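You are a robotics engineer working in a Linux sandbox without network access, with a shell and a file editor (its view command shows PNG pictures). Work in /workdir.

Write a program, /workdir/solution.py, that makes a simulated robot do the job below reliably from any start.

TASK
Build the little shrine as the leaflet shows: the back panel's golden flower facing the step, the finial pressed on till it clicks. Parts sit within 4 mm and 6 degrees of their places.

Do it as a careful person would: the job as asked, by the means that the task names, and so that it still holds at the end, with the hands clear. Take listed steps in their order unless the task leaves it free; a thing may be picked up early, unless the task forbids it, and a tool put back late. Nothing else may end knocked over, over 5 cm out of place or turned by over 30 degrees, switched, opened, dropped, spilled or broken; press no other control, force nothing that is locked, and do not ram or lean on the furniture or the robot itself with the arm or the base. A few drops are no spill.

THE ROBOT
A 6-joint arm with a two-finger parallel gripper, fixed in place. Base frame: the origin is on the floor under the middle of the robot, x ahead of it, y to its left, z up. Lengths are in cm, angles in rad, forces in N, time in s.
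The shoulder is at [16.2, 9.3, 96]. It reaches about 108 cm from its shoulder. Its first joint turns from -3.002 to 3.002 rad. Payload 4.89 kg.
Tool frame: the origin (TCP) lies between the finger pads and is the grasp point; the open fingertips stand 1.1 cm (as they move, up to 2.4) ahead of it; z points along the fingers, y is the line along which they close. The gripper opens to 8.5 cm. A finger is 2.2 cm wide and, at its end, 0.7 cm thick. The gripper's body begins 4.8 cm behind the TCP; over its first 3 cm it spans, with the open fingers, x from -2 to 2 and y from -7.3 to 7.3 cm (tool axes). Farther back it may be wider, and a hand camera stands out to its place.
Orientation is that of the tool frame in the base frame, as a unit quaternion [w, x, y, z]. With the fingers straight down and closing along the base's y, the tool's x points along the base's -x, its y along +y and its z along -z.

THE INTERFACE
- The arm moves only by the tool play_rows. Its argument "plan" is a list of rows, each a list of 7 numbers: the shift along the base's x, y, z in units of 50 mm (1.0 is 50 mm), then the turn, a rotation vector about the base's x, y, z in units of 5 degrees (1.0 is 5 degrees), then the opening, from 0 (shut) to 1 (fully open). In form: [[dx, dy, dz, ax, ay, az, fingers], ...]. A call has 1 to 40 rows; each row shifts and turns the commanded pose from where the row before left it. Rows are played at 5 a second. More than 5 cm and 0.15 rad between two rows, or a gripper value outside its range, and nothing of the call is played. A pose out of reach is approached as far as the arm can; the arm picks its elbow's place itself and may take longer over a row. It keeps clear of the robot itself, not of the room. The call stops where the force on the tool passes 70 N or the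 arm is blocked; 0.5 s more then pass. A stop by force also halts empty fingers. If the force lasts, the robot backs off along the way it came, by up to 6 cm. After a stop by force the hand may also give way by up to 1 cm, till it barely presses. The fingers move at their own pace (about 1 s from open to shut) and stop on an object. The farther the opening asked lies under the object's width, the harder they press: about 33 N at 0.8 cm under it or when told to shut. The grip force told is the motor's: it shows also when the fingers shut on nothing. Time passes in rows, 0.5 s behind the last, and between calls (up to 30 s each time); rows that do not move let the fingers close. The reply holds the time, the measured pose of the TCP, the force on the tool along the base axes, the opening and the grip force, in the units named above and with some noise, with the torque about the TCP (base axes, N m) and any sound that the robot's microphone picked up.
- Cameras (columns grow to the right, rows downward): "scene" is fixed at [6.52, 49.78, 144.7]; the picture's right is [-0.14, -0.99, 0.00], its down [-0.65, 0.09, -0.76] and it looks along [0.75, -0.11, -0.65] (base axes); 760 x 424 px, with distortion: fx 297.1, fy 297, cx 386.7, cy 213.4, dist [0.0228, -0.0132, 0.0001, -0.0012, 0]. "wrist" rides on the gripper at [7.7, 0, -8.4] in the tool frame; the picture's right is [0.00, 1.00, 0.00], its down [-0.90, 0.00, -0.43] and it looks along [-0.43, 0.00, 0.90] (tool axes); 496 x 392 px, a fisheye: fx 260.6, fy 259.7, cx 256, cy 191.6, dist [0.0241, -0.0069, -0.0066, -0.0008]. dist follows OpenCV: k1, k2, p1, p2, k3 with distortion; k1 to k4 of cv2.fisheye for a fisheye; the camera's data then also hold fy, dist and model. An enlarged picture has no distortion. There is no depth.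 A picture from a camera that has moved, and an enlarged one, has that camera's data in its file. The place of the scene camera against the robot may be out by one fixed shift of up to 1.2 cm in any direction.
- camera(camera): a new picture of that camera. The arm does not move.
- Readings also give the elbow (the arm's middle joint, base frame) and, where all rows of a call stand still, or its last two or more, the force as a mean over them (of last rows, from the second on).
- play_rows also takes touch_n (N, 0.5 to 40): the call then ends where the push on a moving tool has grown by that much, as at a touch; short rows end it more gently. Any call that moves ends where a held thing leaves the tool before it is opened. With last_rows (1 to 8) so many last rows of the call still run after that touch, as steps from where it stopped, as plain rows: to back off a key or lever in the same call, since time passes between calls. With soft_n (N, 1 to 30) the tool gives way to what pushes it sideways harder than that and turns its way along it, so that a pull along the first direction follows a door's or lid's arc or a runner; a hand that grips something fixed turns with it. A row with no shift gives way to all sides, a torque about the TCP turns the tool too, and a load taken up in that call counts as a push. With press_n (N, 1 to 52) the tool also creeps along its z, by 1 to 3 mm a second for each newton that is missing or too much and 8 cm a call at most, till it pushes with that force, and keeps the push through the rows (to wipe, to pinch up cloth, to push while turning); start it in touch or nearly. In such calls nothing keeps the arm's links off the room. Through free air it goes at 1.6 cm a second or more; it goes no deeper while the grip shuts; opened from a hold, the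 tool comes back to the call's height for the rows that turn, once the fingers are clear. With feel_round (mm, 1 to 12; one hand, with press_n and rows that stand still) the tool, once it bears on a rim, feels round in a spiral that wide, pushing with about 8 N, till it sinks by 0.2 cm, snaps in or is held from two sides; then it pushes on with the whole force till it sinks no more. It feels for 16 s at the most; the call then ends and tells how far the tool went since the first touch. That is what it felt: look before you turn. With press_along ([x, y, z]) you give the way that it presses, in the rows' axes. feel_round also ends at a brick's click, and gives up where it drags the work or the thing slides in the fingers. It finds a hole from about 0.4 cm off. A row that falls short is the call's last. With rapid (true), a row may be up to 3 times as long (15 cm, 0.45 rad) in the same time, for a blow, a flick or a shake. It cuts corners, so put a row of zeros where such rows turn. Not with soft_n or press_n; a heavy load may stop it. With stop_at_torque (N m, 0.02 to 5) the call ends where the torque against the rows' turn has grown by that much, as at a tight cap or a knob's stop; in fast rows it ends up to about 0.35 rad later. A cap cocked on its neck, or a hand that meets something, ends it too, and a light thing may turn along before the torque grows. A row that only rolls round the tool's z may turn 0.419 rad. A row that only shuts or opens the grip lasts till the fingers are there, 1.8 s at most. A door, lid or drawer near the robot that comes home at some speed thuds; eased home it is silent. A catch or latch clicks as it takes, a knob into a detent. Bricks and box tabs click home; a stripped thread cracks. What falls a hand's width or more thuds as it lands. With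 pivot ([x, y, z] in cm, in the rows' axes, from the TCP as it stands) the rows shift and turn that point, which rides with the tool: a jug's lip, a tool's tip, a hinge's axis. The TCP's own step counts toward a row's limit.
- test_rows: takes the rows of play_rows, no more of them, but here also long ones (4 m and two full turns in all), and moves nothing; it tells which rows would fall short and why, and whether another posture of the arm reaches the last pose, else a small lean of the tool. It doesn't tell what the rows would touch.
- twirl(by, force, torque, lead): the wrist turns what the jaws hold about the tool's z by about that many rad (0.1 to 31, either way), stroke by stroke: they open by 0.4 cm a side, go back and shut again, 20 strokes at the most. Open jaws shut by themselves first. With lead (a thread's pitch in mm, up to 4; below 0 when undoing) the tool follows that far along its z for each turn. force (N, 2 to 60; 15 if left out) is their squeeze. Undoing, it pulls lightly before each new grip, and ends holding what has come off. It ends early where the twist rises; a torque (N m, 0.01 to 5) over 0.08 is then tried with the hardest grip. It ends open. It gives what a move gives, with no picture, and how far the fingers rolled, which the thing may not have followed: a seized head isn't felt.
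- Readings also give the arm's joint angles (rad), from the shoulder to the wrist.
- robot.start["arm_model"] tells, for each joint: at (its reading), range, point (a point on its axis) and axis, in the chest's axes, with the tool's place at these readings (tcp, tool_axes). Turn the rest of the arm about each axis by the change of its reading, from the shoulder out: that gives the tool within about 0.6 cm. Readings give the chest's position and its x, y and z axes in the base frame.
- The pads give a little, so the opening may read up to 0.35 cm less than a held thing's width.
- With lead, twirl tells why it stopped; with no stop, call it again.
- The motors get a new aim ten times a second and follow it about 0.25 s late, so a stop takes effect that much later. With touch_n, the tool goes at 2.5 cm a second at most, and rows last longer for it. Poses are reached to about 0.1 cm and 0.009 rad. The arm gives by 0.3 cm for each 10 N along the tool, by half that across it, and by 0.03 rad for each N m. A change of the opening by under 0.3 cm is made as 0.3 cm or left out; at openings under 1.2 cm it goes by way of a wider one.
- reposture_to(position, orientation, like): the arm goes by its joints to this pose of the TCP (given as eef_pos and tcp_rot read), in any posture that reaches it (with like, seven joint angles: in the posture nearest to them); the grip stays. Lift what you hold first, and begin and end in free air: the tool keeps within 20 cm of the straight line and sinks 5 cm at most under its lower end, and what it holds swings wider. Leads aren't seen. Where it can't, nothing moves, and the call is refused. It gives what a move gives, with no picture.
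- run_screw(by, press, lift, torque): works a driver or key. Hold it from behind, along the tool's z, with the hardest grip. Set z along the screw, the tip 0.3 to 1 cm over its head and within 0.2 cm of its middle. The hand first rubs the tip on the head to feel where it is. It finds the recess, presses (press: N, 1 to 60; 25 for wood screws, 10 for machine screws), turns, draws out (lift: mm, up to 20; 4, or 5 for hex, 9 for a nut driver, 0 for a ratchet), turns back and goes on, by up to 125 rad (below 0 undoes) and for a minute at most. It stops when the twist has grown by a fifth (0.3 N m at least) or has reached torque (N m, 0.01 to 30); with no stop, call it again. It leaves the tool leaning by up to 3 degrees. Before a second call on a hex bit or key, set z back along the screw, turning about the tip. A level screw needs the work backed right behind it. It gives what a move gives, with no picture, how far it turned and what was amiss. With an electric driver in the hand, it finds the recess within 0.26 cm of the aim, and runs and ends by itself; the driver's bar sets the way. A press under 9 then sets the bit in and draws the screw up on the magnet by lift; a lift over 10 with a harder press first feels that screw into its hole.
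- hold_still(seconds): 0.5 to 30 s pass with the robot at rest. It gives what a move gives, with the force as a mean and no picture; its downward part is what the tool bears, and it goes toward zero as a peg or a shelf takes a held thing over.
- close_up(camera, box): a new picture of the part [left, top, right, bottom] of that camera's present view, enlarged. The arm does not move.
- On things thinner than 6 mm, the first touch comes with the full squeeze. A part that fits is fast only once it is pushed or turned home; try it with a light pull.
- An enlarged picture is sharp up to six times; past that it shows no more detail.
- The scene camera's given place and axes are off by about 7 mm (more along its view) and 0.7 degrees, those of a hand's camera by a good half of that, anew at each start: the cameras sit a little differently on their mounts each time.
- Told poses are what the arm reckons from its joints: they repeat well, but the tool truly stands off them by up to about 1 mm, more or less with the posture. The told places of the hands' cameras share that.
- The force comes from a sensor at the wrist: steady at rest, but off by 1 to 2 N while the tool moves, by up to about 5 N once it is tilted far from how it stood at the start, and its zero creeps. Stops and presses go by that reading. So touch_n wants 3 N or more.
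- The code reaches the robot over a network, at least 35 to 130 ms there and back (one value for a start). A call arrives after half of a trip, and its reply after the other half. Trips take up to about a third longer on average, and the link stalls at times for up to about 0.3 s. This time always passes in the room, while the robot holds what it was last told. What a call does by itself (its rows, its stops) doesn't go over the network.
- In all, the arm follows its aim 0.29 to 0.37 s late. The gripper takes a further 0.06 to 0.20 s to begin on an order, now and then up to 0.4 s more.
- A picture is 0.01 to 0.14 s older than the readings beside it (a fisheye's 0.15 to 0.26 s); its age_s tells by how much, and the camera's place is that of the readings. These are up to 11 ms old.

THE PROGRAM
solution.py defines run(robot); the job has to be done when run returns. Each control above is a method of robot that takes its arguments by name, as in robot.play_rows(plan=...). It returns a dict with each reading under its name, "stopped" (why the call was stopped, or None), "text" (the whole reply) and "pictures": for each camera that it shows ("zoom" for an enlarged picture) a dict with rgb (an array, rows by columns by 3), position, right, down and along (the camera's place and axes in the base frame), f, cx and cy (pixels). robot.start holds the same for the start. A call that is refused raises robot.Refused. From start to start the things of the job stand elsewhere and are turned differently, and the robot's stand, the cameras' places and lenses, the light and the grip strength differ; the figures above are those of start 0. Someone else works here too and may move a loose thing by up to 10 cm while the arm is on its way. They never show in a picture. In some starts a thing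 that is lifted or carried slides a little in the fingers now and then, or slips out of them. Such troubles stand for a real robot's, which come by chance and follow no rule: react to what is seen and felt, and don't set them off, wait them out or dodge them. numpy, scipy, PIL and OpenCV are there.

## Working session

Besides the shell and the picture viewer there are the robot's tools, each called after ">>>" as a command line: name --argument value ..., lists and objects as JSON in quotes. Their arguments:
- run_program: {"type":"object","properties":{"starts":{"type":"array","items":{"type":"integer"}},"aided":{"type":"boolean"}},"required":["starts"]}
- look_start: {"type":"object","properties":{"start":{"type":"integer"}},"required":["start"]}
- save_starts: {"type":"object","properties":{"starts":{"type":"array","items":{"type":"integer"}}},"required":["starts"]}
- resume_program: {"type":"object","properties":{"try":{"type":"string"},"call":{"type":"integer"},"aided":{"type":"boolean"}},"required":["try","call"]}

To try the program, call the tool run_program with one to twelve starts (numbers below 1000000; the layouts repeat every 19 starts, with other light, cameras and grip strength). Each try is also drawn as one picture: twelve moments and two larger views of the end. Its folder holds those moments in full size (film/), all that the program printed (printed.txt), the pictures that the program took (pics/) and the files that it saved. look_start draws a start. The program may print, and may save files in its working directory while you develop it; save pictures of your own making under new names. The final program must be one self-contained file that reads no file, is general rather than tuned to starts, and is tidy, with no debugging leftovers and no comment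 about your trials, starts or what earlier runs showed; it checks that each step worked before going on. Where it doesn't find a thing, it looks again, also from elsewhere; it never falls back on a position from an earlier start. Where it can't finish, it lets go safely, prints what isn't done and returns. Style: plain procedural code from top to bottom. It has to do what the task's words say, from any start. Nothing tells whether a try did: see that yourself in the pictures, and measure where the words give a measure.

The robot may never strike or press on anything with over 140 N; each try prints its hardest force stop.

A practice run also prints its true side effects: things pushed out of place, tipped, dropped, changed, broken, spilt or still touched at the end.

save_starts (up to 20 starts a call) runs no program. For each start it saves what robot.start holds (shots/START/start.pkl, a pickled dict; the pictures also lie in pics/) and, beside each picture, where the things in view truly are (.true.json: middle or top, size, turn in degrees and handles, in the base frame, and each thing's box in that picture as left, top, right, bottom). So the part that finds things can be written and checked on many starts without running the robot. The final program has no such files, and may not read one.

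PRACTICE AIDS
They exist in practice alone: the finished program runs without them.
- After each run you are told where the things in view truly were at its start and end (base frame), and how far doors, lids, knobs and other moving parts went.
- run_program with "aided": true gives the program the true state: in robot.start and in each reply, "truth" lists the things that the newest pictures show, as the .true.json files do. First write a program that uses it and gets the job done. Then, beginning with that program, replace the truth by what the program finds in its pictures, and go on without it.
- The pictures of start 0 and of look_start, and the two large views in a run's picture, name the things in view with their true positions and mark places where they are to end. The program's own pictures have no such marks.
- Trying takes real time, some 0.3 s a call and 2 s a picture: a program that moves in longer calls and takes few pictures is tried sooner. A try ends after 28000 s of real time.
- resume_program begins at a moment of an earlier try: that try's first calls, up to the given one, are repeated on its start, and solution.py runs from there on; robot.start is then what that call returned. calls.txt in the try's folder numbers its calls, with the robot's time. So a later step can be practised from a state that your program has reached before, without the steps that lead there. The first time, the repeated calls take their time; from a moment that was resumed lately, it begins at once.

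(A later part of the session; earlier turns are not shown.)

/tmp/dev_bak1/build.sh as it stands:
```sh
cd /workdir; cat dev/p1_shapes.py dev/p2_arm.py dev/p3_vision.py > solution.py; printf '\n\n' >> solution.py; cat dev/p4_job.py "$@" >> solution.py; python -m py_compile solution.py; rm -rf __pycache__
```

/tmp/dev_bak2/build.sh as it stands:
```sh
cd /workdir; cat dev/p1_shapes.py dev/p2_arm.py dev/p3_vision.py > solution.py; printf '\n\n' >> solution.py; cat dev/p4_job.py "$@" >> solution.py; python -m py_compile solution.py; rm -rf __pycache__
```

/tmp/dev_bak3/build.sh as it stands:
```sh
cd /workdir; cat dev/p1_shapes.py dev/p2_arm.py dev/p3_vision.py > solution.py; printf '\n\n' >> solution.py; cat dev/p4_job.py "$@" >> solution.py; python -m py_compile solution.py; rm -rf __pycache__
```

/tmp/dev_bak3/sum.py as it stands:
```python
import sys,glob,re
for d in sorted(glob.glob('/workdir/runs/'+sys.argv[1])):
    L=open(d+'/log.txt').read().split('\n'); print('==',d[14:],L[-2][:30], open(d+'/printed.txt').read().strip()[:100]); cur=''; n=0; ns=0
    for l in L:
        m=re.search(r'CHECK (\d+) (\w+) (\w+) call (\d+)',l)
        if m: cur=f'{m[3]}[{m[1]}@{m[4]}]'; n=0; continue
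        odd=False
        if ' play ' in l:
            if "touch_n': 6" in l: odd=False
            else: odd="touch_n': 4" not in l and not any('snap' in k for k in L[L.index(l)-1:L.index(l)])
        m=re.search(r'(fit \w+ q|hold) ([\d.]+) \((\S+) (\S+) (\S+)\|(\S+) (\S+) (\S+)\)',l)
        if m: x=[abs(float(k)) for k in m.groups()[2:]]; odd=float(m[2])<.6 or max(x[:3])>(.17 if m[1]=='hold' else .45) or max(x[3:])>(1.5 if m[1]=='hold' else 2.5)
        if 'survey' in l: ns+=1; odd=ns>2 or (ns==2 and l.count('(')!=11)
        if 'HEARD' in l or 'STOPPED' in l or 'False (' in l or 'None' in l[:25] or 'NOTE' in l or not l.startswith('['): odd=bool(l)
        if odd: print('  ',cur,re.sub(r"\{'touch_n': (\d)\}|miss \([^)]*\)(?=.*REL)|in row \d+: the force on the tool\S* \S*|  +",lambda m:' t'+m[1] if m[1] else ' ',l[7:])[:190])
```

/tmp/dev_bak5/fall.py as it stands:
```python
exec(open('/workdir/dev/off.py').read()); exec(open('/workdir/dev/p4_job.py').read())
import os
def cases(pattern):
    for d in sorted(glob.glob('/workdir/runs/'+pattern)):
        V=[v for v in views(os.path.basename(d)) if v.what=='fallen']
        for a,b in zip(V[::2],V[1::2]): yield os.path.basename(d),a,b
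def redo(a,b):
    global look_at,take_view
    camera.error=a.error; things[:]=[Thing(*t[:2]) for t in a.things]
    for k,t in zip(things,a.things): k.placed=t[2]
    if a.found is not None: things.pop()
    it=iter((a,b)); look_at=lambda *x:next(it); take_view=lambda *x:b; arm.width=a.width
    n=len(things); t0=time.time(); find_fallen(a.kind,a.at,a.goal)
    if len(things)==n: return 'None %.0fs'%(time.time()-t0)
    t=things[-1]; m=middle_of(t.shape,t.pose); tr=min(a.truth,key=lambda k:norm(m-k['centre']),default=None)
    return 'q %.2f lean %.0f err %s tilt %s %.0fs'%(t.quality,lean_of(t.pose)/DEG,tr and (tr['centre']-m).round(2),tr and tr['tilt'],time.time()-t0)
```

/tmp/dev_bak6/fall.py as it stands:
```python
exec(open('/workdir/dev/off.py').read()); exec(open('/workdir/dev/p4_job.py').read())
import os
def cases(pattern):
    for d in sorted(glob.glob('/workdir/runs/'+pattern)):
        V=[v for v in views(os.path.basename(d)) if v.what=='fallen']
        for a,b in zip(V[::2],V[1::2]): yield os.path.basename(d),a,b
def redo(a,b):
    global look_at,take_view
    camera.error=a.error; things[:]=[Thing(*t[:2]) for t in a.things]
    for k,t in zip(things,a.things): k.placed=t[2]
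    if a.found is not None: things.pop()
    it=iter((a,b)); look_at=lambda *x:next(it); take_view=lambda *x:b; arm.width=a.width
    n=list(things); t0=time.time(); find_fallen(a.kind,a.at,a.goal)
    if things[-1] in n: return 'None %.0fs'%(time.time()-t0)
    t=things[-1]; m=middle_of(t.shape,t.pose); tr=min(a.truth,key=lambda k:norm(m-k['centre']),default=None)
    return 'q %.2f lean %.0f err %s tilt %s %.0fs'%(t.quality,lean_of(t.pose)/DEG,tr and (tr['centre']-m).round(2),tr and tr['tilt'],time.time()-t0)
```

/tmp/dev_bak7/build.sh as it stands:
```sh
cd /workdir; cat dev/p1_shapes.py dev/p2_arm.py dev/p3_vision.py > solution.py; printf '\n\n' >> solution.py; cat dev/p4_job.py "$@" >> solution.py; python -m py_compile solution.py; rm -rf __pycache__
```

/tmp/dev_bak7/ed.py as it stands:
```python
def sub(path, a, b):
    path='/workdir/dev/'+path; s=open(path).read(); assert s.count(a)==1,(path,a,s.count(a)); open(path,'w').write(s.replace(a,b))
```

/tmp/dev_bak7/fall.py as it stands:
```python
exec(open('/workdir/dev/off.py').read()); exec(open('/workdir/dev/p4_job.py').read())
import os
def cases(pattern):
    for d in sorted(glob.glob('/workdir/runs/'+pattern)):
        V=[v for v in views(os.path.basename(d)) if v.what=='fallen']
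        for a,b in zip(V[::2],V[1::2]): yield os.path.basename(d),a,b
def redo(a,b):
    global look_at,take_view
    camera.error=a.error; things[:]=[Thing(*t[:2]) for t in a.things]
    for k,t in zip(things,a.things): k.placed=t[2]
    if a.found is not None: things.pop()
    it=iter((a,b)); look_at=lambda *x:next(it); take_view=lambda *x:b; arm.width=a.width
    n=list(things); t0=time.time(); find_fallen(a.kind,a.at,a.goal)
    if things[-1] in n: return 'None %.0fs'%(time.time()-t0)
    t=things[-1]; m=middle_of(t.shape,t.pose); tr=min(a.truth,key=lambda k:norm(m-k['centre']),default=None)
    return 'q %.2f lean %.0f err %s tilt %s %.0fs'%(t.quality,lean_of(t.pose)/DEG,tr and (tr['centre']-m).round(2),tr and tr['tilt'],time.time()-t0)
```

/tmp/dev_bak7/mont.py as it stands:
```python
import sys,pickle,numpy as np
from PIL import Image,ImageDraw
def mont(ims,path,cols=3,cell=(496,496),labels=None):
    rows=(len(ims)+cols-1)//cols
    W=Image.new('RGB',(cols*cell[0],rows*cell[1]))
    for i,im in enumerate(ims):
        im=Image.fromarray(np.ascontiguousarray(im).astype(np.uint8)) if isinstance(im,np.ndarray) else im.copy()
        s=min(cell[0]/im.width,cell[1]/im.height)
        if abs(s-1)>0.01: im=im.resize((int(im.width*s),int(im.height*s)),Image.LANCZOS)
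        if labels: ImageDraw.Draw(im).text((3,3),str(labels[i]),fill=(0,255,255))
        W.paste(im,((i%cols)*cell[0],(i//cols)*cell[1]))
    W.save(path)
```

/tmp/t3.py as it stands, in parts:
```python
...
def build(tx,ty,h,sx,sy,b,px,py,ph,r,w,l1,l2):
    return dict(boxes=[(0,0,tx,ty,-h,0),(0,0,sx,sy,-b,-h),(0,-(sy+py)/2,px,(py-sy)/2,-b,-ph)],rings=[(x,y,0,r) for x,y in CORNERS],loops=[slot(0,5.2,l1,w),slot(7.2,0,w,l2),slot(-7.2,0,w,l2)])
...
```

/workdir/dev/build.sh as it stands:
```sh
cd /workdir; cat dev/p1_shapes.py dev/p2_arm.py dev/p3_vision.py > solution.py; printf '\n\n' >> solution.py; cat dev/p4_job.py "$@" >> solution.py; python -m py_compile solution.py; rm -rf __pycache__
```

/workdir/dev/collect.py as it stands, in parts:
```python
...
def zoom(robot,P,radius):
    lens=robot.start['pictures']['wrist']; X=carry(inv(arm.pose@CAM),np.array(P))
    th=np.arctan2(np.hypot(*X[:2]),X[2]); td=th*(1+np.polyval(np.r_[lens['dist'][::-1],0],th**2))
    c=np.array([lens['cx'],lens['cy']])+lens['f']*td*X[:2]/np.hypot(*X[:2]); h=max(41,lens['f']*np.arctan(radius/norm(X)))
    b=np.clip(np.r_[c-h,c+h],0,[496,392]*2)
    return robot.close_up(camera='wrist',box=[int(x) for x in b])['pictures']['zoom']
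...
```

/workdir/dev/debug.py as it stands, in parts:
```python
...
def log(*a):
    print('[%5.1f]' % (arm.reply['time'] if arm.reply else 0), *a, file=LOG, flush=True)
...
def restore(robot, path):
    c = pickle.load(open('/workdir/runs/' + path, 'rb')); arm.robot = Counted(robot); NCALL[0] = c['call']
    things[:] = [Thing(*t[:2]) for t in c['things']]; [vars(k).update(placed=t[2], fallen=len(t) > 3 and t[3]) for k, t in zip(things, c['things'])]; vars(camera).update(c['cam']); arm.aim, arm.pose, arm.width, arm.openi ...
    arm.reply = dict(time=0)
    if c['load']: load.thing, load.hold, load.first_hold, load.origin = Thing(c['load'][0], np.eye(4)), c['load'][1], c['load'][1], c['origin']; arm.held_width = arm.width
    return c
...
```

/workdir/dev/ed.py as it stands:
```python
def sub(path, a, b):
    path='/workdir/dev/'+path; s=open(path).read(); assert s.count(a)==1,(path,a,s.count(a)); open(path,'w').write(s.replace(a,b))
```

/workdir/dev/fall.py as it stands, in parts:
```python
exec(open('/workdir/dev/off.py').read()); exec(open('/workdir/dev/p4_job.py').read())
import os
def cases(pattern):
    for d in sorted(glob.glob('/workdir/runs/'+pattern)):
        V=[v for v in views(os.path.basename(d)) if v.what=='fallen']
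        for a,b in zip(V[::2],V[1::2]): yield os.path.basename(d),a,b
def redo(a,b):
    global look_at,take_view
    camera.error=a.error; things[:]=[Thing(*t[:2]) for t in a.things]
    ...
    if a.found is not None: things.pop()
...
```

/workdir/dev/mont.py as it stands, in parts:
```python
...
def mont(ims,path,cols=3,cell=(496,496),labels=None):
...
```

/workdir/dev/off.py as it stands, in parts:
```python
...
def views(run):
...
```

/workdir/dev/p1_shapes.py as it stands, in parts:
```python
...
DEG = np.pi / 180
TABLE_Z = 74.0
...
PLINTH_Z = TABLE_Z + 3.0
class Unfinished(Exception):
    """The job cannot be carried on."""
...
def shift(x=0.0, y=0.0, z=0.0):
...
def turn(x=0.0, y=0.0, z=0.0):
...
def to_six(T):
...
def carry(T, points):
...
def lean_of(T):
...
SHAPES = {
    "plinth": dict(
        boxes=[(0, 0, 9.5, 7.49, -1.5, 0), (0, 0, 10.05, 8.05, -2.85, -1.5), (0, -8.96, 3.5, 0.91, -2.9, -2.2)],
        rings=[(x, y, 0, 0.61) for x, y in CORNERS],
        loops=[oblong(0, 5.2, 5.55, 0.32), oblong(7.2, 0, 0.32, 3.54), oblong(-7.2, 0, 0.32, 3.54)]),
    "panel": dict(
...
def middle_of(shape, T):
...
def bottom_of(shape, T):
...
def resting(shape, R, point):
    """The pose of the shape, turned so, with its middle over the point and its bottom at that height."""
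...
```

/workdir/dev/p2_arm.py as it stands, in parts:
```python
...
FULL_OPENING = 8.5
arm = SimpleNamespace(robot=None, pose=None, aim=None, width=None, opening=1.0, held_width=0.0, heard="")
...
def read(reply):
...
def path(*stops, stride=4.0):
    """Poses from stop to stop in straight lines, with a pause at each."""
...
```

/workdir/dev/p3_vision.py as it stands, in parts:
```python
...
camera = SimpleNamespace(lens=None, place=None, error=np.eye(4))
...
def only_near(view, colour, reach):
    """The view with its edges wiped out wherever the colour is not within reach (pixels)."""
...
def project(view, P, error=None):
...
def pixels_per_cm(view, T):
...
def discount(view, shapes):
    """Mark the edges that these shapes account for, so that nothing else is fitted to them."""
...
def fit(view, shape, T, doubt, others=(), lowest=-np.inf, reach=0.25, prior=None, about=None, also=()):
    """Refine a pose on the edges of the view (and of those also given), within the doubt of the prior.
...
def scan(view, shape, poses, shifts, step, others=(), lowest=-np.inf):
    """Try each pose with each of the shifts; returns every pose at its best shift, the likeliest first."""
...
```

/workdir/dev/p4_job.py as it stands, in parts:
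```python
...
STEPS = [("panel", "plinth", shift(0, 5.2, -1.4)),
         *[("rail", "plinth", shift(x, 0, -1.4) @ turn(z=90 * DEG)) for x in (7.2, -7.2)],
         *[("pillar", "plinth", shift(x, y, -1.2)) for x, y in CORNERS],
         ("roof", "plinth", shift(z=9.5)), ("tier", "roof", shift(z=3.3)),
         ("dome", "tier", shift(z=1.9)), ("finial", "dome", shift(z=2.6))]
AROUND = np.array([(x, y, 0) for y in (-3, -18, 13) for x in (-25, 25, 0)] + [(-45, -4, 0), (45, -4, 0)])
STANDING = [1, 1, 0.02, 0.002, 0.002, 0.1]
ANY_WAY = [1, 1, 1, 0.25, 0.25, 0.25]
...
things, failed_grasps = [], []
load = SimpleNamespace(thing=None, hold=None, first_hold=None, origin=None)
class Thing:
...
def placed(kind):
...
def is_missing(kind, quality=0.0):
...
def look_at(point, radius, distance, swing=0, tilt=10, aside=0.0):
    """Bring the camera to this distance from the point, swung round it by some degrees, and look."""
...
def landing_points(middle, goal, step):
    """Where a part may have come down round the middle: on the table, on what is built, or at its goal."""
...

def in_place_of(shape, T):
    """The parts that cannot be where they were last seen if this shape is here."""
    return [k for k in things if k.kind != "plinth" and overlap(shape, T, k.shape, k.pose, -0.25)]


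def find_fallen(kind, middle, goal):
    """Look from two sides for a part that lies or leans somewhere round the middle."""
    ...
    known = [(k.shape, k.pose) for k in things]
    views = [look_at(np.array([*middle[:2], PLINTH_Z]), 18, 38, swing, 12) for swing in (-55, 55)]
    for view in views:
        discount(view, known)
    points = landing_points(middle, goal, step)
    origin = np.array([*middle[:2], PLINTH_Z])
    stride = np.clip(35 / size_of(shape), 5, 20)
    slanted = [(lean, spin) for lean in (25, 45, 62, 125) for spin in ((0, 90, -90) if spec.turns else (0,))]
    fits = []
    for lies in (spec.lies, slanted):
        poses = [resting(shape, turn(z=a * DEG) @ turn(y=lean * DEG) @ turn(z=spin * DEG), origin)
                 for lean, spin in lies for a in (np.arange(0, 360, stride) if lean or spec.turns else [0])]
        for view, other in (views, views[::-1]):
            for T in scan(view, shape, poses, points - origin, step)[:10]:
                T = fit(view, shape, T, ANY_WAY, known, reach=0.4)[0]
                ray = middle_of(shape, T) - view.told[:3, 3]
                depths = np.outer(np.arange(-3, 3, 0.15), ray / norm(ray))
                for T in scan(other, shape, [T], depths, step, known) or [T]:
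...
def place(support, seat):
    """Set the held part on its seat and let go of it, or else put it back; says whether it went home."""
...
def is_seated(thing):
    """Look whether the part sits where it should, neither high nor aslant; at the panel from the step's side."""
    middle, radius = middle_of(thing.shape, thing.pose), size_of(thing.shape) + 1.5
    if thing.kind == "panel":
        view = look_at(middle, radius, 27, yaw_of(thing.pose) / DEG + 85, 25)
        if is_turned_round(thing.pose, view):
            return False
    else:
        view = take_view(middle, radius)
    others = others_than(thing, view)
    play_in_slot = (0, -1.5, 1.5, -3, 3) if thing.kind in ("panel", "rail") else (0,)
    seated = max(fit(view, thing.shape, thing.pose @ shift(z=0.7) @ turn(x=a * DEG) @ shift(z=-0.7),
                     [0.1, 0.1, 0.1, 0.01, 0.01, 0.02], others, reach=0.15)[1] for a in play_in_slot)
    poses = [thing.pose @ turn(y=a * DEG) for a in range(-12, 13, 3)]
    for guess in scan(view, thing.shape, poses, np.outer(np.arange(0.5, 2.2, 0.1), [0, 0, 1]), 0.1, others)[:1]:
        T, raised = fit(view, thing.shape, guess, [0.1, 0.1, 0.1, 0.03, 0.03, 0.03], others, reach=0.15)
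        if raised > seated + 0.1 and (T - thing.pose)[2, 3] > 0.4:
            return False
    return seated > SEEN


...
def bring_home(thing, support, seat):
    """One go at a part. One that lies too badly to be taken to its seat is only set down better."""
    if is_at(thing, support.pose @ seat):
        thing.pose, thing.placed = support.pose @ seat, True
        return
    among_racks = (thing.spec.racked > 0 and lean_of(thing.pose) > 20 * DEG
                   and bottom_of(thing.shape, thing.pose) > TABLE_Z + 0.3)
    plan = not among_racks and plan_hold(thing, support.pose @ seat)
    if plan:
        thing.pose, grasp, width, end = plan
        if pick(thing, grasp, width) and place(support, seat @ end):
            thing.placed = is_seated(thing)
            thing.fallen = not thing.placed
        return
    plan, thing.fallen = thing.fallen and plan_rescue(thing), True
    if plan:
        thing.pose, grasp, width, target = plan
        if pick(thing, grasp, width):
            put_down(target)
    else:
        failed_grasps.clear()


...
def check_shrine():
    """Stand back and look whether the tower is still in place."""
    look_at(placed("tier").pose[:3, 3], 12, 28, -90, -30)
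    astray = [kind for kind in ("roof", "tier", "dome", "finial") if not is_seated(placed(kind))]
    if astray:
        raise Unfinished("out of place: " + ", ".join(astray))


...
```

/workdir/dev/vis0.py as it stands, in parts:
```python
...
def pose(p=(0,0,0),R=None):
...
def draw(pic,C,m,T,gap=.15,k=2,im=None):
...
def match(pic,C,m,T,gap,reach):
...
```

View /tmp/a.png

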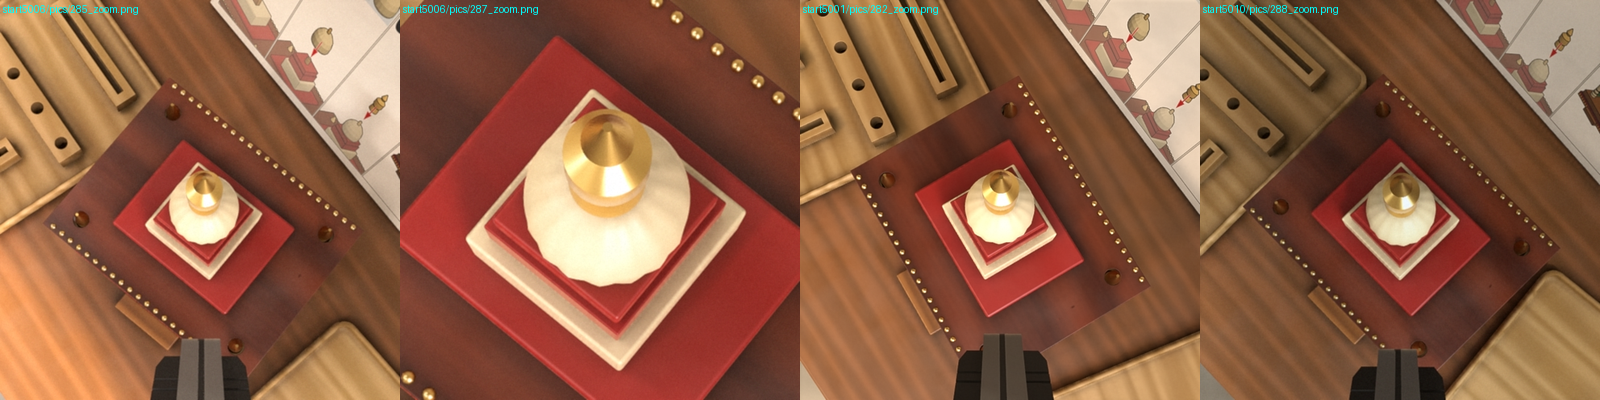

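```bash
cd /workdir && python -c "
import sys,glob,json; sys.path.insert(0,'dev')
from mont import *
out=[];lab=[]
for k in (5001,5006,5010):
    F=sorted(glob.glob('runs/035_start%d/pics/*zoom.png'%k))
    for f in F:
        n=int(f.split('/')[-1][:3]); j=json.load(open(f[:-3]+'json'))
        a=j['along']
        if 55<n<110 and a[1]>0.3 and a[0]>0.3 and abs(a[2]+0.636)<0.02: out.append(Image.open(f).convert('RGB')); lab.append(f[9:]); break
mont(out,'/tmp/a.png',3,cell=(400,400),labels=lab)
"
python - <<'E'
import sys; sys.path.insert(0,'/workdir/dev')
from ed import sub
sub('p4_job.py','''    fits = []
    for lies in (spec.lies, slanted):''','''    if kind in SLOTTED:
        slanted += [(lean, 0) for lean in np.arange(-60, 60, stride)]
    fits = []
    for lies in (spec.lies, slanted):''')
sub('p4_job.py','''AROUND = np.array''','''SLOTTED = ("panel", "rail")
AROUND = np.array''')
sub('p4_job.py','''if thing.kind in ("panel", "rail") else (0,)''','''if thing.kind in SLOTTED else (0,)''')
sub('p4_job.py','''    among_racks = (thing.spec.racked > 0 and lean_of(thing.pose) > 20 * DEG
                   and bottom_of(thing.shape, thing.pose) > TABLE_Z + 0.3)
''','''    tipped = abs(thing.pose[2, 1]) > 0.35 if thing.kind in SLOTTED else lean_of(thing.pose) > 20 * DEG
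    among_racks = tipped and thing.spec.racked > 0 and bottom_of(thing.shape, thing.pose) > TABLE_Z + 0.3
''')
sub('p4_job.py','''    """Stand back and look whether the tower is still in place."""
    look_at(placed("tier").pose[:3, 3], 12, 28, -90, -30)
    astray = [kind for kind in ("roof", "tier", "dome", "finial") if not is_seated(placed(kind))]
    if astray:
        raise Unfinished("out of place: " + ", ".join(astray))
''','''    """Stand back and look whether the tower is still in place: from the front, and in doubt from above."""
    astray = ["roof", "tier", "dome", "finial"]
    for swing, tilt in ((-120, -52), (-90, -30)):
        look_at(placed("tier").pose[:3, 3], 12, 28, swing, tilt)
        astray = [kind for kind in astray if not is_seated(placed(kind))]
        if not astray:
            return
    raise Unfinished("out of place: " + ", ".join(astray))
''')
E
sh dev/build.sh dev/debug.py
```

```text
(no output)
```

View /tmp/a.png

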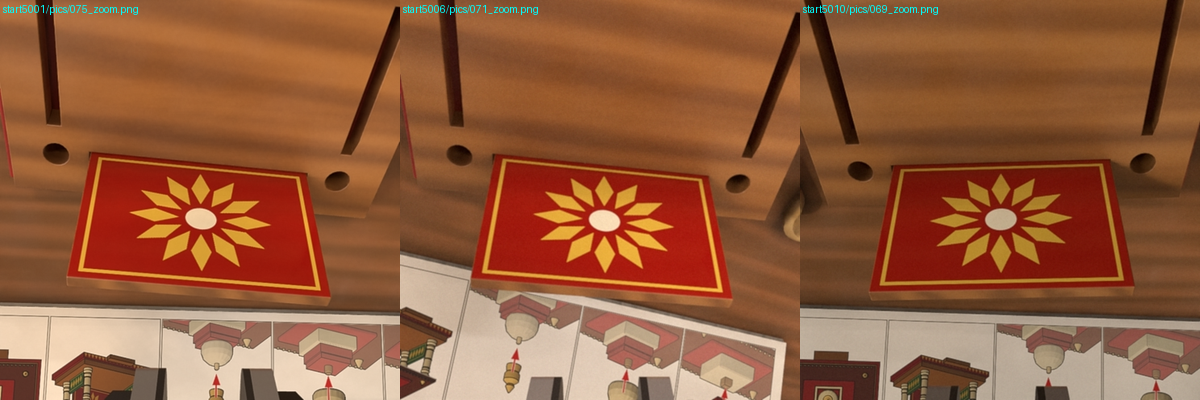

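>>> run_program --starts '[5009]' --aided true

```text
start 5009: the program ran to its end; ended at 475 s after 257 calls; force stops 0; side effects: none; picture: runs/036_start5009/film.png
truly, at the start (base frame, cm): shrine plinth middle [83.9, 14.6, 75.5], turned -49.0 degrees; shrine pillar middle [56.2, 35.5, 80.9], turned -41.0 degrees; shrine pillar middle [59.7, 32.5, 80.9], turned -41.0 degrees; shrine pillar middle [63.1, 29.6, 80.9], turned -41.0 degrees; shrine pillar middle [66.5, 26.6, 80.9], turned -41.0 degrees; green side rail middle [52.8, 27.2, 76.9], turned 49.0 degrees; green side rail middle [58.8, 22.0, 76.9], turned 49.0 degrees; painted back panel middle [66.6, 37.1, 79.4], turned -41.0 degrees; shrine roof middle [103.6, -1.0, 76.6], turned -44.0 degrees; square tower tier middle [90.2, -6.2, 75.9], turned -44.0 degrees; ribbed tower dome middle [95.0, -10.8, 76.2], turned -44.0 degrees; small tower finial middle [99.4, -15.0, 76.3], turned -44.0 degrees; shrine pillar tray middle [60.4, 29.9, 74.9], turned -41.0 degrees
truly, at the end (base frame, cm): shrine plinth middle [83.9, 14.6, 75.5], turned -49.0 degrees; shrine pillar middle [93.3, 13.1, 82.0], turned -41.0 degrees; shrine pillar middle [83.9, 24.0, 82.0], turned -40.0 degrees; shrine pillar middle [85.4, 6.3, 82.1], turned -40.0 degrees; shrine pillar middle [76.0, 17.2, 82.1], turned -40.0 degrees; green side rail middle [89.3, 9.7, 78.0], turned 41.0 degrees; shrine roof middle [84.6, 15.0, 88.6], turned -49.0 degrees; square tower tier middle [84.6, 15.0, 91.2], turned -49.0 degrees; ribbed tower dome middle [84.6, 14.9, 93.4], turned -43.0 degrees; small tower finial middle [84.6, 14.9, 96.1], turned -43.0 degrees; shrine roof tray middle [100.3, -4.5, 74.6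], turned -44.0 degrees; little shrine leaflet middle [102.3, 33.2, 87.3], turned -45.0 degrees; shrine pillar tray middle [60.4, 29.9, 74.9], turned -41.0 degrees
The shrine is built.
```

```bash
cd /workdir && python dev/sum.py '036*' 20 | cut -c1-200 | head -30; grep -n seated runs/036_start5009/log.txt | tail -6; sed -n 1,32p runs/036_start5009/log.txt | cut -c1-190
```

```text
== 036_start5009 [473.8] end 41.20871637 The shrine is built.
   rail[3@69]  #8 hold 0.85 (0.07 -0.06 -0.56|0.1 -1.0 0.0) 0.59 true-est [ 0.08 0.13 -0.03] tilt 1/1
   rail[5@89]  #14 hold 0.84 (0.03 -0.06 -0.24|0.1 -0.6 -0.0) 0.59 true-est [0.02 0.12 0.08] tilt 1/1
   finial[21@233]  HEARD snap 10 call 250
116:[423.0]   #53 seated dome True 0.83 0.72 (0.06 -0.04 0.01|-0.0 -0.1 -0.0) 
128:[457.7]   #59 seated finial True 0.86 0.77 (0.01 0.01 0.02|-0.1 0.0 -0.0) 
131:[473.8]   #60 seated roof True 0.76 0.45 (-0.06 -0.02 -0.07|-0.1 -0.0 0.0) 
132:[473.8]   #61 seated tier True 0.80 0.30 (-0.04 -0.02 -0.10|0.2 -0.1 0.2) 
133:[473.8]   #62 seated dome True 0.78 0.19 (0.03 -0.07 -0.03|-0.0 -0.0 -0.0) 
134:[473.8]   #63 seated finial True 0.83 0.42 (0.00 -0.03 -0.08|0.2 0.2 0.0) 
[  3.8] plinth [np.float64(0.82)]
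[ 30.0] calibrate True (84.60 14.96 77.00|-0.0 0.0 -49.4) (0.17 0.10 -0.12|-0.2 0.2 0.4)
[ 44.5] #0 survey pan79(67,37) pil71(60,32) pil75(63,29) pil75(67,26) pil71(56,35) rai91(53,27) rai71(59,22)
[ 52.2] #1 survey pan79(67,37) pil71(60,32) pil75(63,29) pil75(67,26) pil71(56,35) rai91(53,27) rai71(59,22) roo77(104,-1) tie75(90,-6) dom84(95,-11) fin79(99,-15)
[ 52.2] CHECK 0 build panel call 39
[ 52.2] plan panel yaw -40 tilt 15d -> yaw -49 tilt 15d 
[ 63.2]   #2 fit panel q 0.82 (0.01 -0.03 0.01|-0.1 -0.1 -0.5)
[ 74.4]    grip 0 0.59 24.8 F [0.  0.6 0.8]
[ 76.9] CHECK 1 place panel call 48
[ 81.3]   #3 hold 0.73 (-0.04 -0.07 0.11|-0.0 -0.2 0.0) 0.59 true-est [-0.12  0.11 -0.02] tilt 0/0
[ 81.3]   #4 fit plinth q 0.87 (-0.04 0.03 0.00|0.0 -0.0 0.0)
[ 81.3]   #5 fit plinth q 0.81 (-0.00 0.02 0.00|0.0 0.0 0.0)
[ 89.5]    settle [0.02 0.05 0.02] [-0.37 -0.09 -0.06] 4.0s
[ 95.4]    lowered True (0.01 -0.08 0.00|0.2 -0.1 0.1) 
[103.5]   #6 seated panel True 0.88 0.41 (0.02 0.11 -0.12|0.4 -0.0 -0.1) 
[103.5] CHECK 2 build rail call 62
[103.5] plan rail yaw 49 tilt 15d -> yaw 41 tilt 15d 
[107.1]   #7 fit rail q 0.93 (0.04 0.02 -0.00|-0.0 0.0 -0.0)
[115.7]    grip 0 0.59 24.2 F [-0.3  0.2 -0.2]
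[118.3] CHECK 3 place rail call 69
[124.7]   #8 hold 0.85 (0.07 -0.06 -0.56|0.1 -1.0 0.0) 0.59 true-est [ 0.08  0.13 -0.03] tilt 1/1
[124.7]   #9 hold 0.82 (-0.01 0.00 0.00|-0.0 0.0 0.0) 0.59 true-est [0.09 0.13 0.05] tilt 1/1
[124.7]   #10 fit plinth q 0.81 (0.04 -0.07 -0.00|-0.0 -0.0 -0.0)
[124.7]   #11 fit plinth q 0.77 (-0.03 0.01 0.00|-0.0 -0.0 0.0)
[133.3]    settle [ 0.02 -0.02  0.02] [-0.25  0.06 -0.04] 4.0s
[139.3]    lowered True (0.05 -0.04 0.03|0.2 0.2 0.1) 
[143.4]   #12 seated rail True 0.87 0.76 (0.00 0.07 0.02|1.0 0.1 0.0) 
[143.4] CHECK 4 build rail call 83
[143.4] plan rail yaw 48 tilt 15d -> yaw 41 tilt 15d 
[146.7]   #13 fit rail q 0.88 (0.02 -0.00 -0.00|-0.0 0.0 0.3)
[153.8]    grip 0 0.59 24.4 F [ 0.   0.  -0.3]
[156.3] CHECK 5 place rail call 89
```

```bash
cd /workdir && cat > dev/exp5.py <<'E'

def run(robot):
    restore(robot, '036_start5009/check0.pkl')
    read(robot.start); arm.aim = arm.pose; arm.opening = arm.width / FULL_OPENING
    panel = next(k for k in things if k.kind == 'panel'); things.remove(panel)
    try:
        seat = STEPS[0][2]
        find_fallen('panel', np.array([*arm.pose[:2, 3], 80]) + [1.0, -1.0, 0], placed('plinth').pose @ seat)
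        if is_missing('panel'): find_fallen('panel', carry(placed('plinth').pose, AROUND[0]), placed('plinth').pose @ seat)
        if not is_missing('panel'): build('panel', placed('plinth'), seat)
    except Exception: log(traceback.format_exc()[-1500:]); print('EXC')
    pickle.dump(VIEWS, open('views.pkl', 'wb'))
E
sh dev/build.sh dev/debug.py dev/exp5.py
```

```text
(no output)
```

>>> resume_program --try "035_start5009" --call 50 --aided true

```text
start 5009: the program ran to its end; ended at 128 s after 8 calls; force stops 0; side effects: none; picture: runs/037_start5009/film.png
truly, at the start (base frame, cm): shrine plinth middle [83.9, 14.6, 75.5], turned -49.0 degrees; shrine pillar middle [56.2, 35.5, 80.9], turned -41.0 degrees; shrine pillar middle [59.7, 32.5, 80.9], turned -41.0 degrees; shrine pillar middle [63.1, 29.6, 80.9], turned -41.0 degrees; shrine pillar middle [66.5, 26.6, 80.9], turned -41.0 degrees; green side rail middle [52.8, 27.2, 76.9], turned 49.0 degrees; green side rail middle [58.8, 22.0, 76.9], turned 49.0 degrees; painted back panel middle [66.6, 37.1, 79.4], turned -41.0 degrees; shrine roof middle [103.6, -1.0, 76.6], turned -44.0 degrees; square tower tier middle [90.2, -6.2, 75.9], turned -44.0 degrees; ribbed tower dome middle [95.0, -10.8, 76.2], turned -44.0 degrees; small tower finial middle [99.4, -15.0, 76.3], turned -44.0 degrees; shrine pillar tray middle [60.4, 29.9, 74.9], turned -41.0 degrees
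truly, at the end (base frame, cm): shrine plinth middle [83.9, 14.6, 75.5], turned -49.0 degrees; shrine pillar middle [56.2, 35.5, 80.9], turned -41.0 degrees; shrine pillar middle [59.7, 32.5, 80.9], turned -41.0 degrees; shrine pillar middle [63.1, 29.6, 80.9], turned -41.0 degrees; shrine pillar middle [66.5, 26.6, 80.9], turned -41.0 degrees; green side rail middle [52.8, 27.2, 76.9], turned 49.0 degrees; green side rail middle [58.8, 22.0, 76.9], turned 49.0 degrees; painted back panel middle [69.4, 33.8, 81.8], turned -33.0 degrees; shrine roof middle [103.6, -1.0, 76.6], turned -44.0 degrees; square tower tier middle [90.2, -6.2, 75.9], turned -44.0 degrees; ribbed tower dome middle [95.0, -10.8, 76.2], turned -44.0 degrees; small tower finial middle [99.4, -15.0, 76.3], turned -44.0 degrees; shrine pillar tray middle [60.4, 29.9, 74.9], turned -41.0 degrees; little shrine leaflet middle [102.3, 33.2, 87.3], turned -45.0 degrees
```

```bash
cd /workdir && cut -c1-200 runs/037*/log.txt | head -40
```

```text
[ 90.0] NOTE #1 fallen panel None 138s
[128.0] NOTE #3 fallen panel None 107s
```

```bash
cd /workdir && cat > /tmp/t1.py <<'E'
exec(open('/workdir/dev/fall.py').read())
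C=list(cases('037*'))
print(C[0][1].truth)
ims=[]
for _,a,b in C:
    camera.error=a.error; S=SHAPES['panel']; known=[(SHAPES[t[0]],t[1]) for t in a.things]
    c=np.array(a.truth[0]['centre']); best=[]
    for yaw in (-45,-40,-35,-30):
      for ly in range(-50,51,4):
        for lx in range(-20,21,5):
            R=turn(z=yaw*DEG)@turn(x=lx*DEG)@turn(y=ly*DEG); T=shift(*c-carry(R,np.array([0,0,4.9])))@R
            best.append((match(a,S,T,0,known).quality+match(b,S,T,0,known).quality,yaw,ly,lx,T))
    best.sort(key=lambda k:-k[0])
    F=[(*fit(a,S,k[4],ANY_WAY,known,reach=.35,also=[b]),k[1:4]) for k in best[:20]]
    T,q,k=max(F,key=lambda k:k[1]); print(q,k,Rotation.from_matrix(T[:3,:3]).as_euler('ZXY',degrees=True),bottom_of(S,T),middle_of(S,T)-c)
    ims+=[draw(v,[('panel',T,known)]) for v in (a,b)]
    np.save('/tmp/trueT.npy',T)
mont(ims,'/tmp/a.png',2)
E
python /tmp/t1.py
```

```text
[{'name': 'painted back panel', 'centre': [69.4, 33.8, 81.8], 'size': [11.0, 0.6, 9.8], 'yaw': -33.0, 'tilt': 52, 'foot_top_z': [74.4, 89.1]}]
0.8050036753383141 (-40, 50, 5) [-41.06    5.854  50.853] 74.47188619078584 [ 0.07  -0.164 -0.097]
0.7393967107805206 (-40, 50, 5) [-40.379   5.868  51.373] 74.36261028799726 [ 0.058 -0.082 -0.209]
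```

View /tmp/a.png

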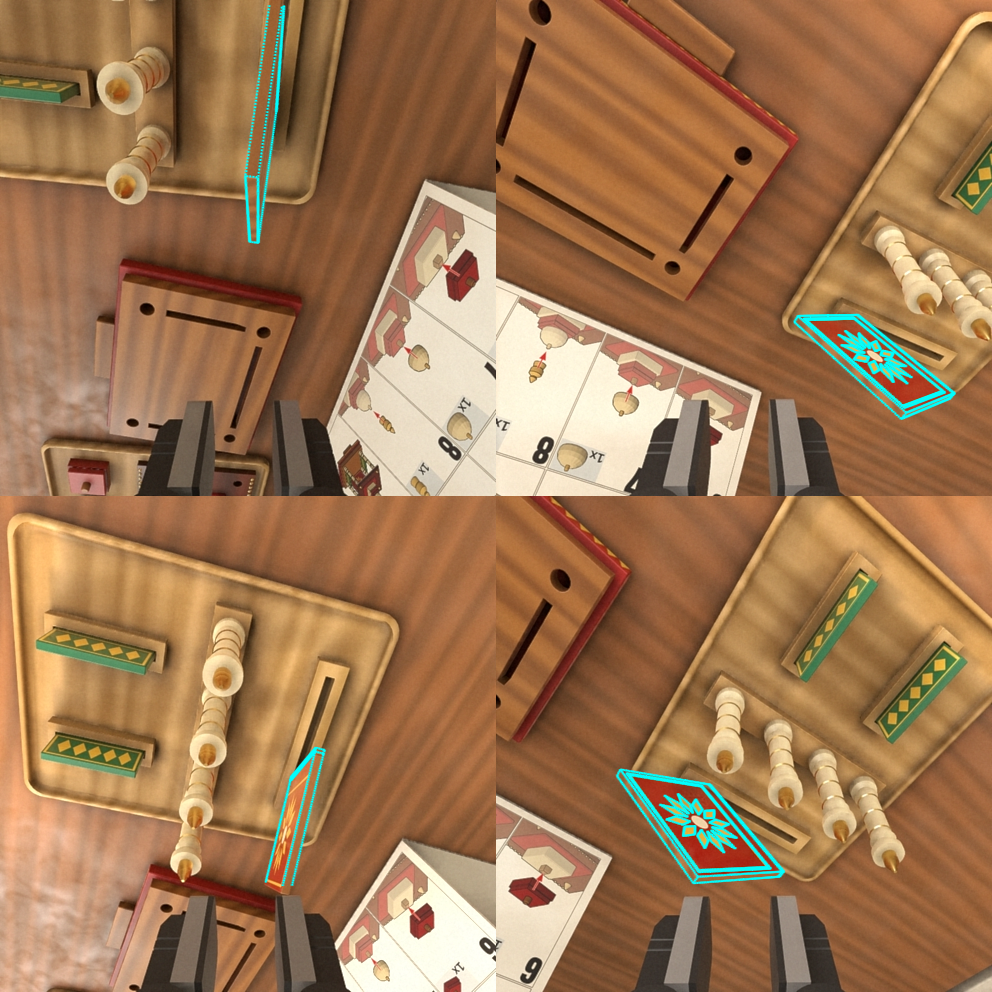

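```bash
cd /workdir && cat > /tmp/t2.py <<'E'
exec(open('/workdir/dev/fall.py').read())
C=list(cases('037*')); TT=np.load('/tmp/trueT.npy'); S=SHAPES['panel']
for _,a,b in C:
    camera.error=a.error; things[:]=[Thing(*t[:2]) for t in a.things]
    for k,t in zip(things,a.things): k.placed=t[2]
    known=[(k.shape,k.pose) for k in things]
    for v in (a,b): discount(v,known)
    pts=landing_points(a.at,a.goal,.3); origin=np.array([*a.at[:2],PLINTH_Z]); st=5
    poses=[resting(S,turn(z=y*DEG)@turn(y=l*DEG),origin) for l in np.arange(-60,60,st) for y in np.arange(0,360,st)]
    for nm,v in (('b',b),('b-red',only_near(b,'red',.45*pixels_per_cm(b,TT)))):
        t0=time.time(); G=scan(v,S,poses,pts-origin,.3)
        out=[]
        for i,T in enumerate(G[:400]):
            d=norm(project(v,middle_of(S,T))-project(v,middle_of(S,TT))); ang=norm(to_six(inv(T)@TT)[3:])/DEG
            if i<6 or (d<12 and len(out)<14): out.append('%d:%.0fpx/%.0f'%(i,d,ang))
        print(nm,len(pts),'%.0fs'%(time.time()-t0),*out)
E
python /tmp/t2.py; python -c "import cv2; print(cv2.__version__)"; nproc
```

```text
b 11108 35s 0:207px/123 1:207px/105 2:210px/119 3:214px/75 4:210px/125 5:214px/129 14:8px/175 19:2px/6 22:8px/155 30:5px/175 34:1px/170 44:5px/150 56:2px/170 57:5px/150
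b-red 11108 34s 0:1px/6 1:1px/9 2:1px/10 3:8px/175 4:6px/170 5:1px/8 6:1px/170 8:2px/175 9:3px/14 11:4px/7 12:7px/165 14:5px/175 17:5px/176 19:6px/20
b 9068 30s 0:122px/125 1:122px/114 2:116px/130 3:116px/112 4:118px/118 5:118px/126 9:6px/175 20:6px/175 29:2px/6 54:2px/7 60:2px/170 84:10px/169 88:10px/180 103:4px/9
b-red 9068 30s 0:2px/175 1:2px/6 2:129px/130 3:129px/110 4:2px/7 5:129px/135 6:3px/175 9:2px/170 10:2px/8 11:2px/9 14:7px/170 15:10px/180 16:3px/176 18:3px/179
4.12.0
2
```

```bash
cd /workdir && python - <<'E'
import sys; sys.path.insert(0,'/workdir/dev')
from ed import sub
sub('p4_job.py','''    for lies in (spec.lies, slanted):
        poses = [resting(shape, turn(z=a * DEG) @ turn(y=lean * DEG) @ turn(z=spin * DEG), origin)
                 for lean, spin in lies for a in (np.arange(0, 360, stride) if lean or spec.turns else [0])]
        for view, other in (views, views[::-1]):
            for T in scan(view, shape, poses, points - origin, step)[:10]:
''','''    for lies, colour in product((spec.lies, slanted), [spec.colour, None] if spec.colour else [None]):
        poses = [resting(shape, turn(z=a * DEG) @ turn(y=lean * DEG) @ turn(z=spin * DEG), origin)
                 for lean, spin in lies for a in (np.arange(0, 360, stride) if lean or spec.turns else [0])]
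        for view, other in (views, views[::-1]):
            sifted = only_near(view, colour, 0.45 * pixels_per_cm(view, poses[0])) if colour else view
            for T in spread_out(shape, scan(sifted, shape, poses, points - origin, step), 16, 6):
''')
sub('p4_job.py','''def in_place_of(shape, T):''','''def spread_out(shape, poses, count, per_spot):
    """The first so many of the poses, but only a few at any one spot."""
    middles = np.array([middle_of(shape, T) for T in poses])
    return [T for i, T in enumerate(poses) if (norm(middles[:i] - middles[i], axis=1) < 2).sum() < per_spot][:count]


def in_place_of(shape, T):''')
E
cat > /tmp/t3.py <<'E'
exec(open('/workdir/dev/fall.py').read())
for d in sorted(glob.glob('/workdir/runs/0[23]*/views.pkl')):
    try: C=list(cases(d.split('/')[-2]))
    except Exception as e: print(d,e); continue
    if C: print(d.split('/')[-2],[(a.kind[:3],a.found is not None) for _,a,b in C][:8],len(C))
E
python /tmp/t3.py
```

```text
024_start30 [('rai', True), ('pil', True), ('pil', True), ('pil', True), ('pil', True), ('pil', True), ('pil', True), ('pil', True)] 10
025_start30 [('pil', True), ('pil', True), ('pil', True)] 3
026_start2 [('tie', True), ('dom', True), ('fin', True)] 3
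027_start2 [('tie', True), ('tie', False), ('tie', True), ('tie', True), ('tie', True), ('tie', True), ('tie', True), ('tie', True)] 10
033_start2 [('tie', True), ('dom', False), ('dom', False), ('dom', True), ('dom', True), ('dom', True), ('fin', True)] 7
034_start5 [('tie', True), ('dom', True), ('fin', True), ('fin', True)] 4
037_start5009 [('pan', False), ('pan', False)] 2
```

```bash
cd /workdir && cat > /tmp/t3.py <<'E'
exec(open('/workdir/dev/fall.py').read())
for pat in sys.argv[1:]:
    for d,a,b in list(cases(pat))[:4]:
        print(d,a.kind,a.found is not None,redo(a,b),flush=True)
E
export OMP_NUM_THREADS=1 OPENBLAS_NUM_THREADS=1; (python /tmp/t3.py '037*' '024_start30' > /tmp/o1 2>&1 &  python /tmp/t3.py '026*' '027*' '033*' '034*' '025*' > /tmp/o2 2>&1; wait); cat /tmp/o1 /tmp/o2
```

```text
037_start5009 panel False q 0.81 lean 51 err [-0.07  0.16  0.07] tilt 52 164s
037_start5009 panel False q 0.75 lean 52 err [-0.05  0.11  0.07] tilt 52 138s
024_start30 rail True q 0.75 lean 1 err [-0.08 -0.02  0.01] tilt 0 10s
024_start30 pillar True q 0.72 lean 90 err [-0.08  0.02 -0.  ] tilt 90 14s
024_start30 pillar True q 0.70 lean 90 err [-0.07  0.04  0.01] tilt 90 13s
024_start30 pillar True q 0.69 lean 90 err [-0.1   0.05 -0.  ] tilt 90 14s
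026_start2 tier True q 0.68 lean 11 err [-0.08 -0.01 -0.12] tilt 10 9s
026_start2 dome True q 0.80 lean 1 err [-0.04  0.03 -0.02] tilt 0 6s
026_start2 finial True q 0.68 lean 1 err [-0.04  0.02 -0.01] tilt 0 4s
027_start2 tier True q 0.67 lean 150 err [ 0.02 -0.02 -0.05] tilt 150 10s
027_start2 tier False q 0.73 lean 150 err [-0.   -0.01 -0.05] tilt 150 9s
027_start2 tier True None 27s
027_start2 tier True None 27s
033_start2 tier True q 0.74 lean 0 err [-0.06 -0.03 -0.06] tilt 0 9s
033_start2 dome False None 17s
033_start2 dome False None 17s
033_start2 dome True q 0.69 lean 135 err [-0.08 -0.05 -0.09] tilt 135 7s
034_start5 tier True q 0.74 lean 1 err [ 0.05 -0.   -0.11] tilt 0 9s
034_start5 dome True q 0.60 lean 0 err [ 0.03  0.05 -0.03] tilt 0 19s
034_start5 finial True q 0.57 lean 86 err [ 0.01 -0.03  0.38] tilt 90 8s
034_start5 finial True q 0.60 lean 88 err [ 0.02  0.   -0.05] tilt 90 5s
025_start30 pillar True q 0.74 lean 90 err [-0.07 -0.01  0.02] tilt 90 15s
025_start30 pillar True q 0.69 lean 90 err [-0.08  0.04  0.  ] tilt 90 13s
025_start30 pillar True q 0.74 lean 90 err [-0.07  0.06 -0.01] tilt 90 14s
```

```bash
cd /workdir; sh dev/build.sh dev/debug.py dev/exp5.py
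```

```text
(no output)
```

>>> resume_program --try "035_start5009" --call 50 --aided true

```text
start 5009: the program ran to its end; ended at 158 s after 23 calls; force stops 0; side effects: none; picture: runs/038_start5009/film.png
truly, at the start (base frame, cm): shrine plinth middle [83.9, 14.6, 75.5], turned -49.0 degrees; shrine pillar middle [56.2, 35.5, 80.9], turned -41.0 degrees; shrine pillar middle [59.7, 32.5, 80.9], turned -41.0 degrees; shrine pillar middle [63.1, 29.6, 80.9], turned -41.0 degrees; shrine pillar middle [66.5, 26.6, 80.9], turned -41.0 degrees; green side rail middle [52.8, 27.2, 76.9], turned 49.0 degrees; green side rail middle [58.8, 22.0, 76.9], turned 49.0 degrees; painted back panel middle [66.6, 37.1, 79.4], turned -41.0 degrees; shrine roof middle [103.6, -1.0, 76.6], turned -44.0 degrees; square tower tier middle [90.2, -6.2, 75.9], turned -44.0 degrees; ribbed tower dome middle [95.0, -10.8, 76.2], turned -44.0 degrees; small tower finial middle [99.4, -15.0, 76.3], turned -44.0 degrees; shrine pillar tray middle [60.4, 29.9, 74.9], turned -41.0 degrees
truly, at the end (base frame, cm): shrine plinth middle [83.9, 14.6, 75.5], turned -49.0 degrees; shrine pillar middle [56.2, 35.4, 80.9], turned -41.0 degrees; shrine pillar middle [59.6, 32.5, 80.9], turned -41.0 degrees; shrine pillar middle [63.0, 29.5, 80.9], turned -41.0 degrees; shrine pillar middle [66.4, 26.6, 80.9], turned -41.0 degrees; green side rail middle [52.7, 27.2, 76.9], turned 49.0 degrees; green side rail middle [58.8, 22.0, 76.9], turned 49.0 degrees; painted back panel middle [88.5, 18.5, 80.5], turned -49.0 degrees; shrine roof middle [103.6, -1.0, 76.6], turned -44.0 degrees; square tower tier middle [90.2, -6.2, 75.9], turned -44.0 degrees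; ribbed tower dome middle [95.0, -10.8, 76.2], turned -44.0 degrees; small tower finial middle [99.4, -15.0, 76.3], turned -44.0 degrees; little shrine leaflet middle [102.3, 33.2, 87.3], turned -45.0 degrees; shrine roof tray middle [100.3, -4.5, 74.6], turned -44.0 degrees; shrine pillar tray middle [60.3, 29.9, 74.9], turned -41.0 degrees
```

```bash
cd /workdir && cut -c1-200 runs/038*/log.txt | head -60
```

```text
[ 90.0] NOTE #1 fallen panel q 0.81 at [-24.    0.7   4.7] lean 51 bottom 74.50 true-est [-0.06  0.15  0.07] tilt 52 173s
[ 90.0] CHECK 0 build panel call 44
[ 90.0] plan panel yaw -41 tilt 27u -> yaw -49 tilt 25d NOTE
[125.5]   #2 fit panel q 0.84 (-0.01 -0.03 0.02|-0.2 0.4 -0.2)
[133.9]    grip 0 0.59 24.9 F [ 0.8 -0.2 -0.7]
[136.4] CHECK 1 place panel call 51
[140.4]   #3 hold 0.79 (-0.09 -0.07 0.02|-0.0 0.3 0.0) 0.59 true-est [-0.09  0.11 -0.07] tilt 0/0
[140.4]   #4 fit plinth q 0.90 (-0.01 0.01 -0.00|0.0 -0.0 0.1)
[140.4]   #5 fit plinth q 0.80 (-0.02 0.02 0.00|0.0 0.0 0.0)
[144.5]    settle [ 0.05 -0.05 -0.03] [-0.04 -0.17  0.15] 0.0s
[150.3]    lowered True (-0.00 -0.01 0.06|-0.3 0.2 -0.2) 
[158.1]   #6 seated panel True 0.89 0.42 (0.02 0.12 -0.09|0.3 -0.0 -0.1) 
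```

```bash
cd /workdir; sh dev/build.sh; wc -l solution.py; awk 'length>120' solution.py | wc -l; python -m pyflakes solution.py 2>&1 | head; grep -n "debug\|pickle\|truth" solution.py | head
```

```text
1224 solution.py
0
python3.13: No module named pyflakes
```

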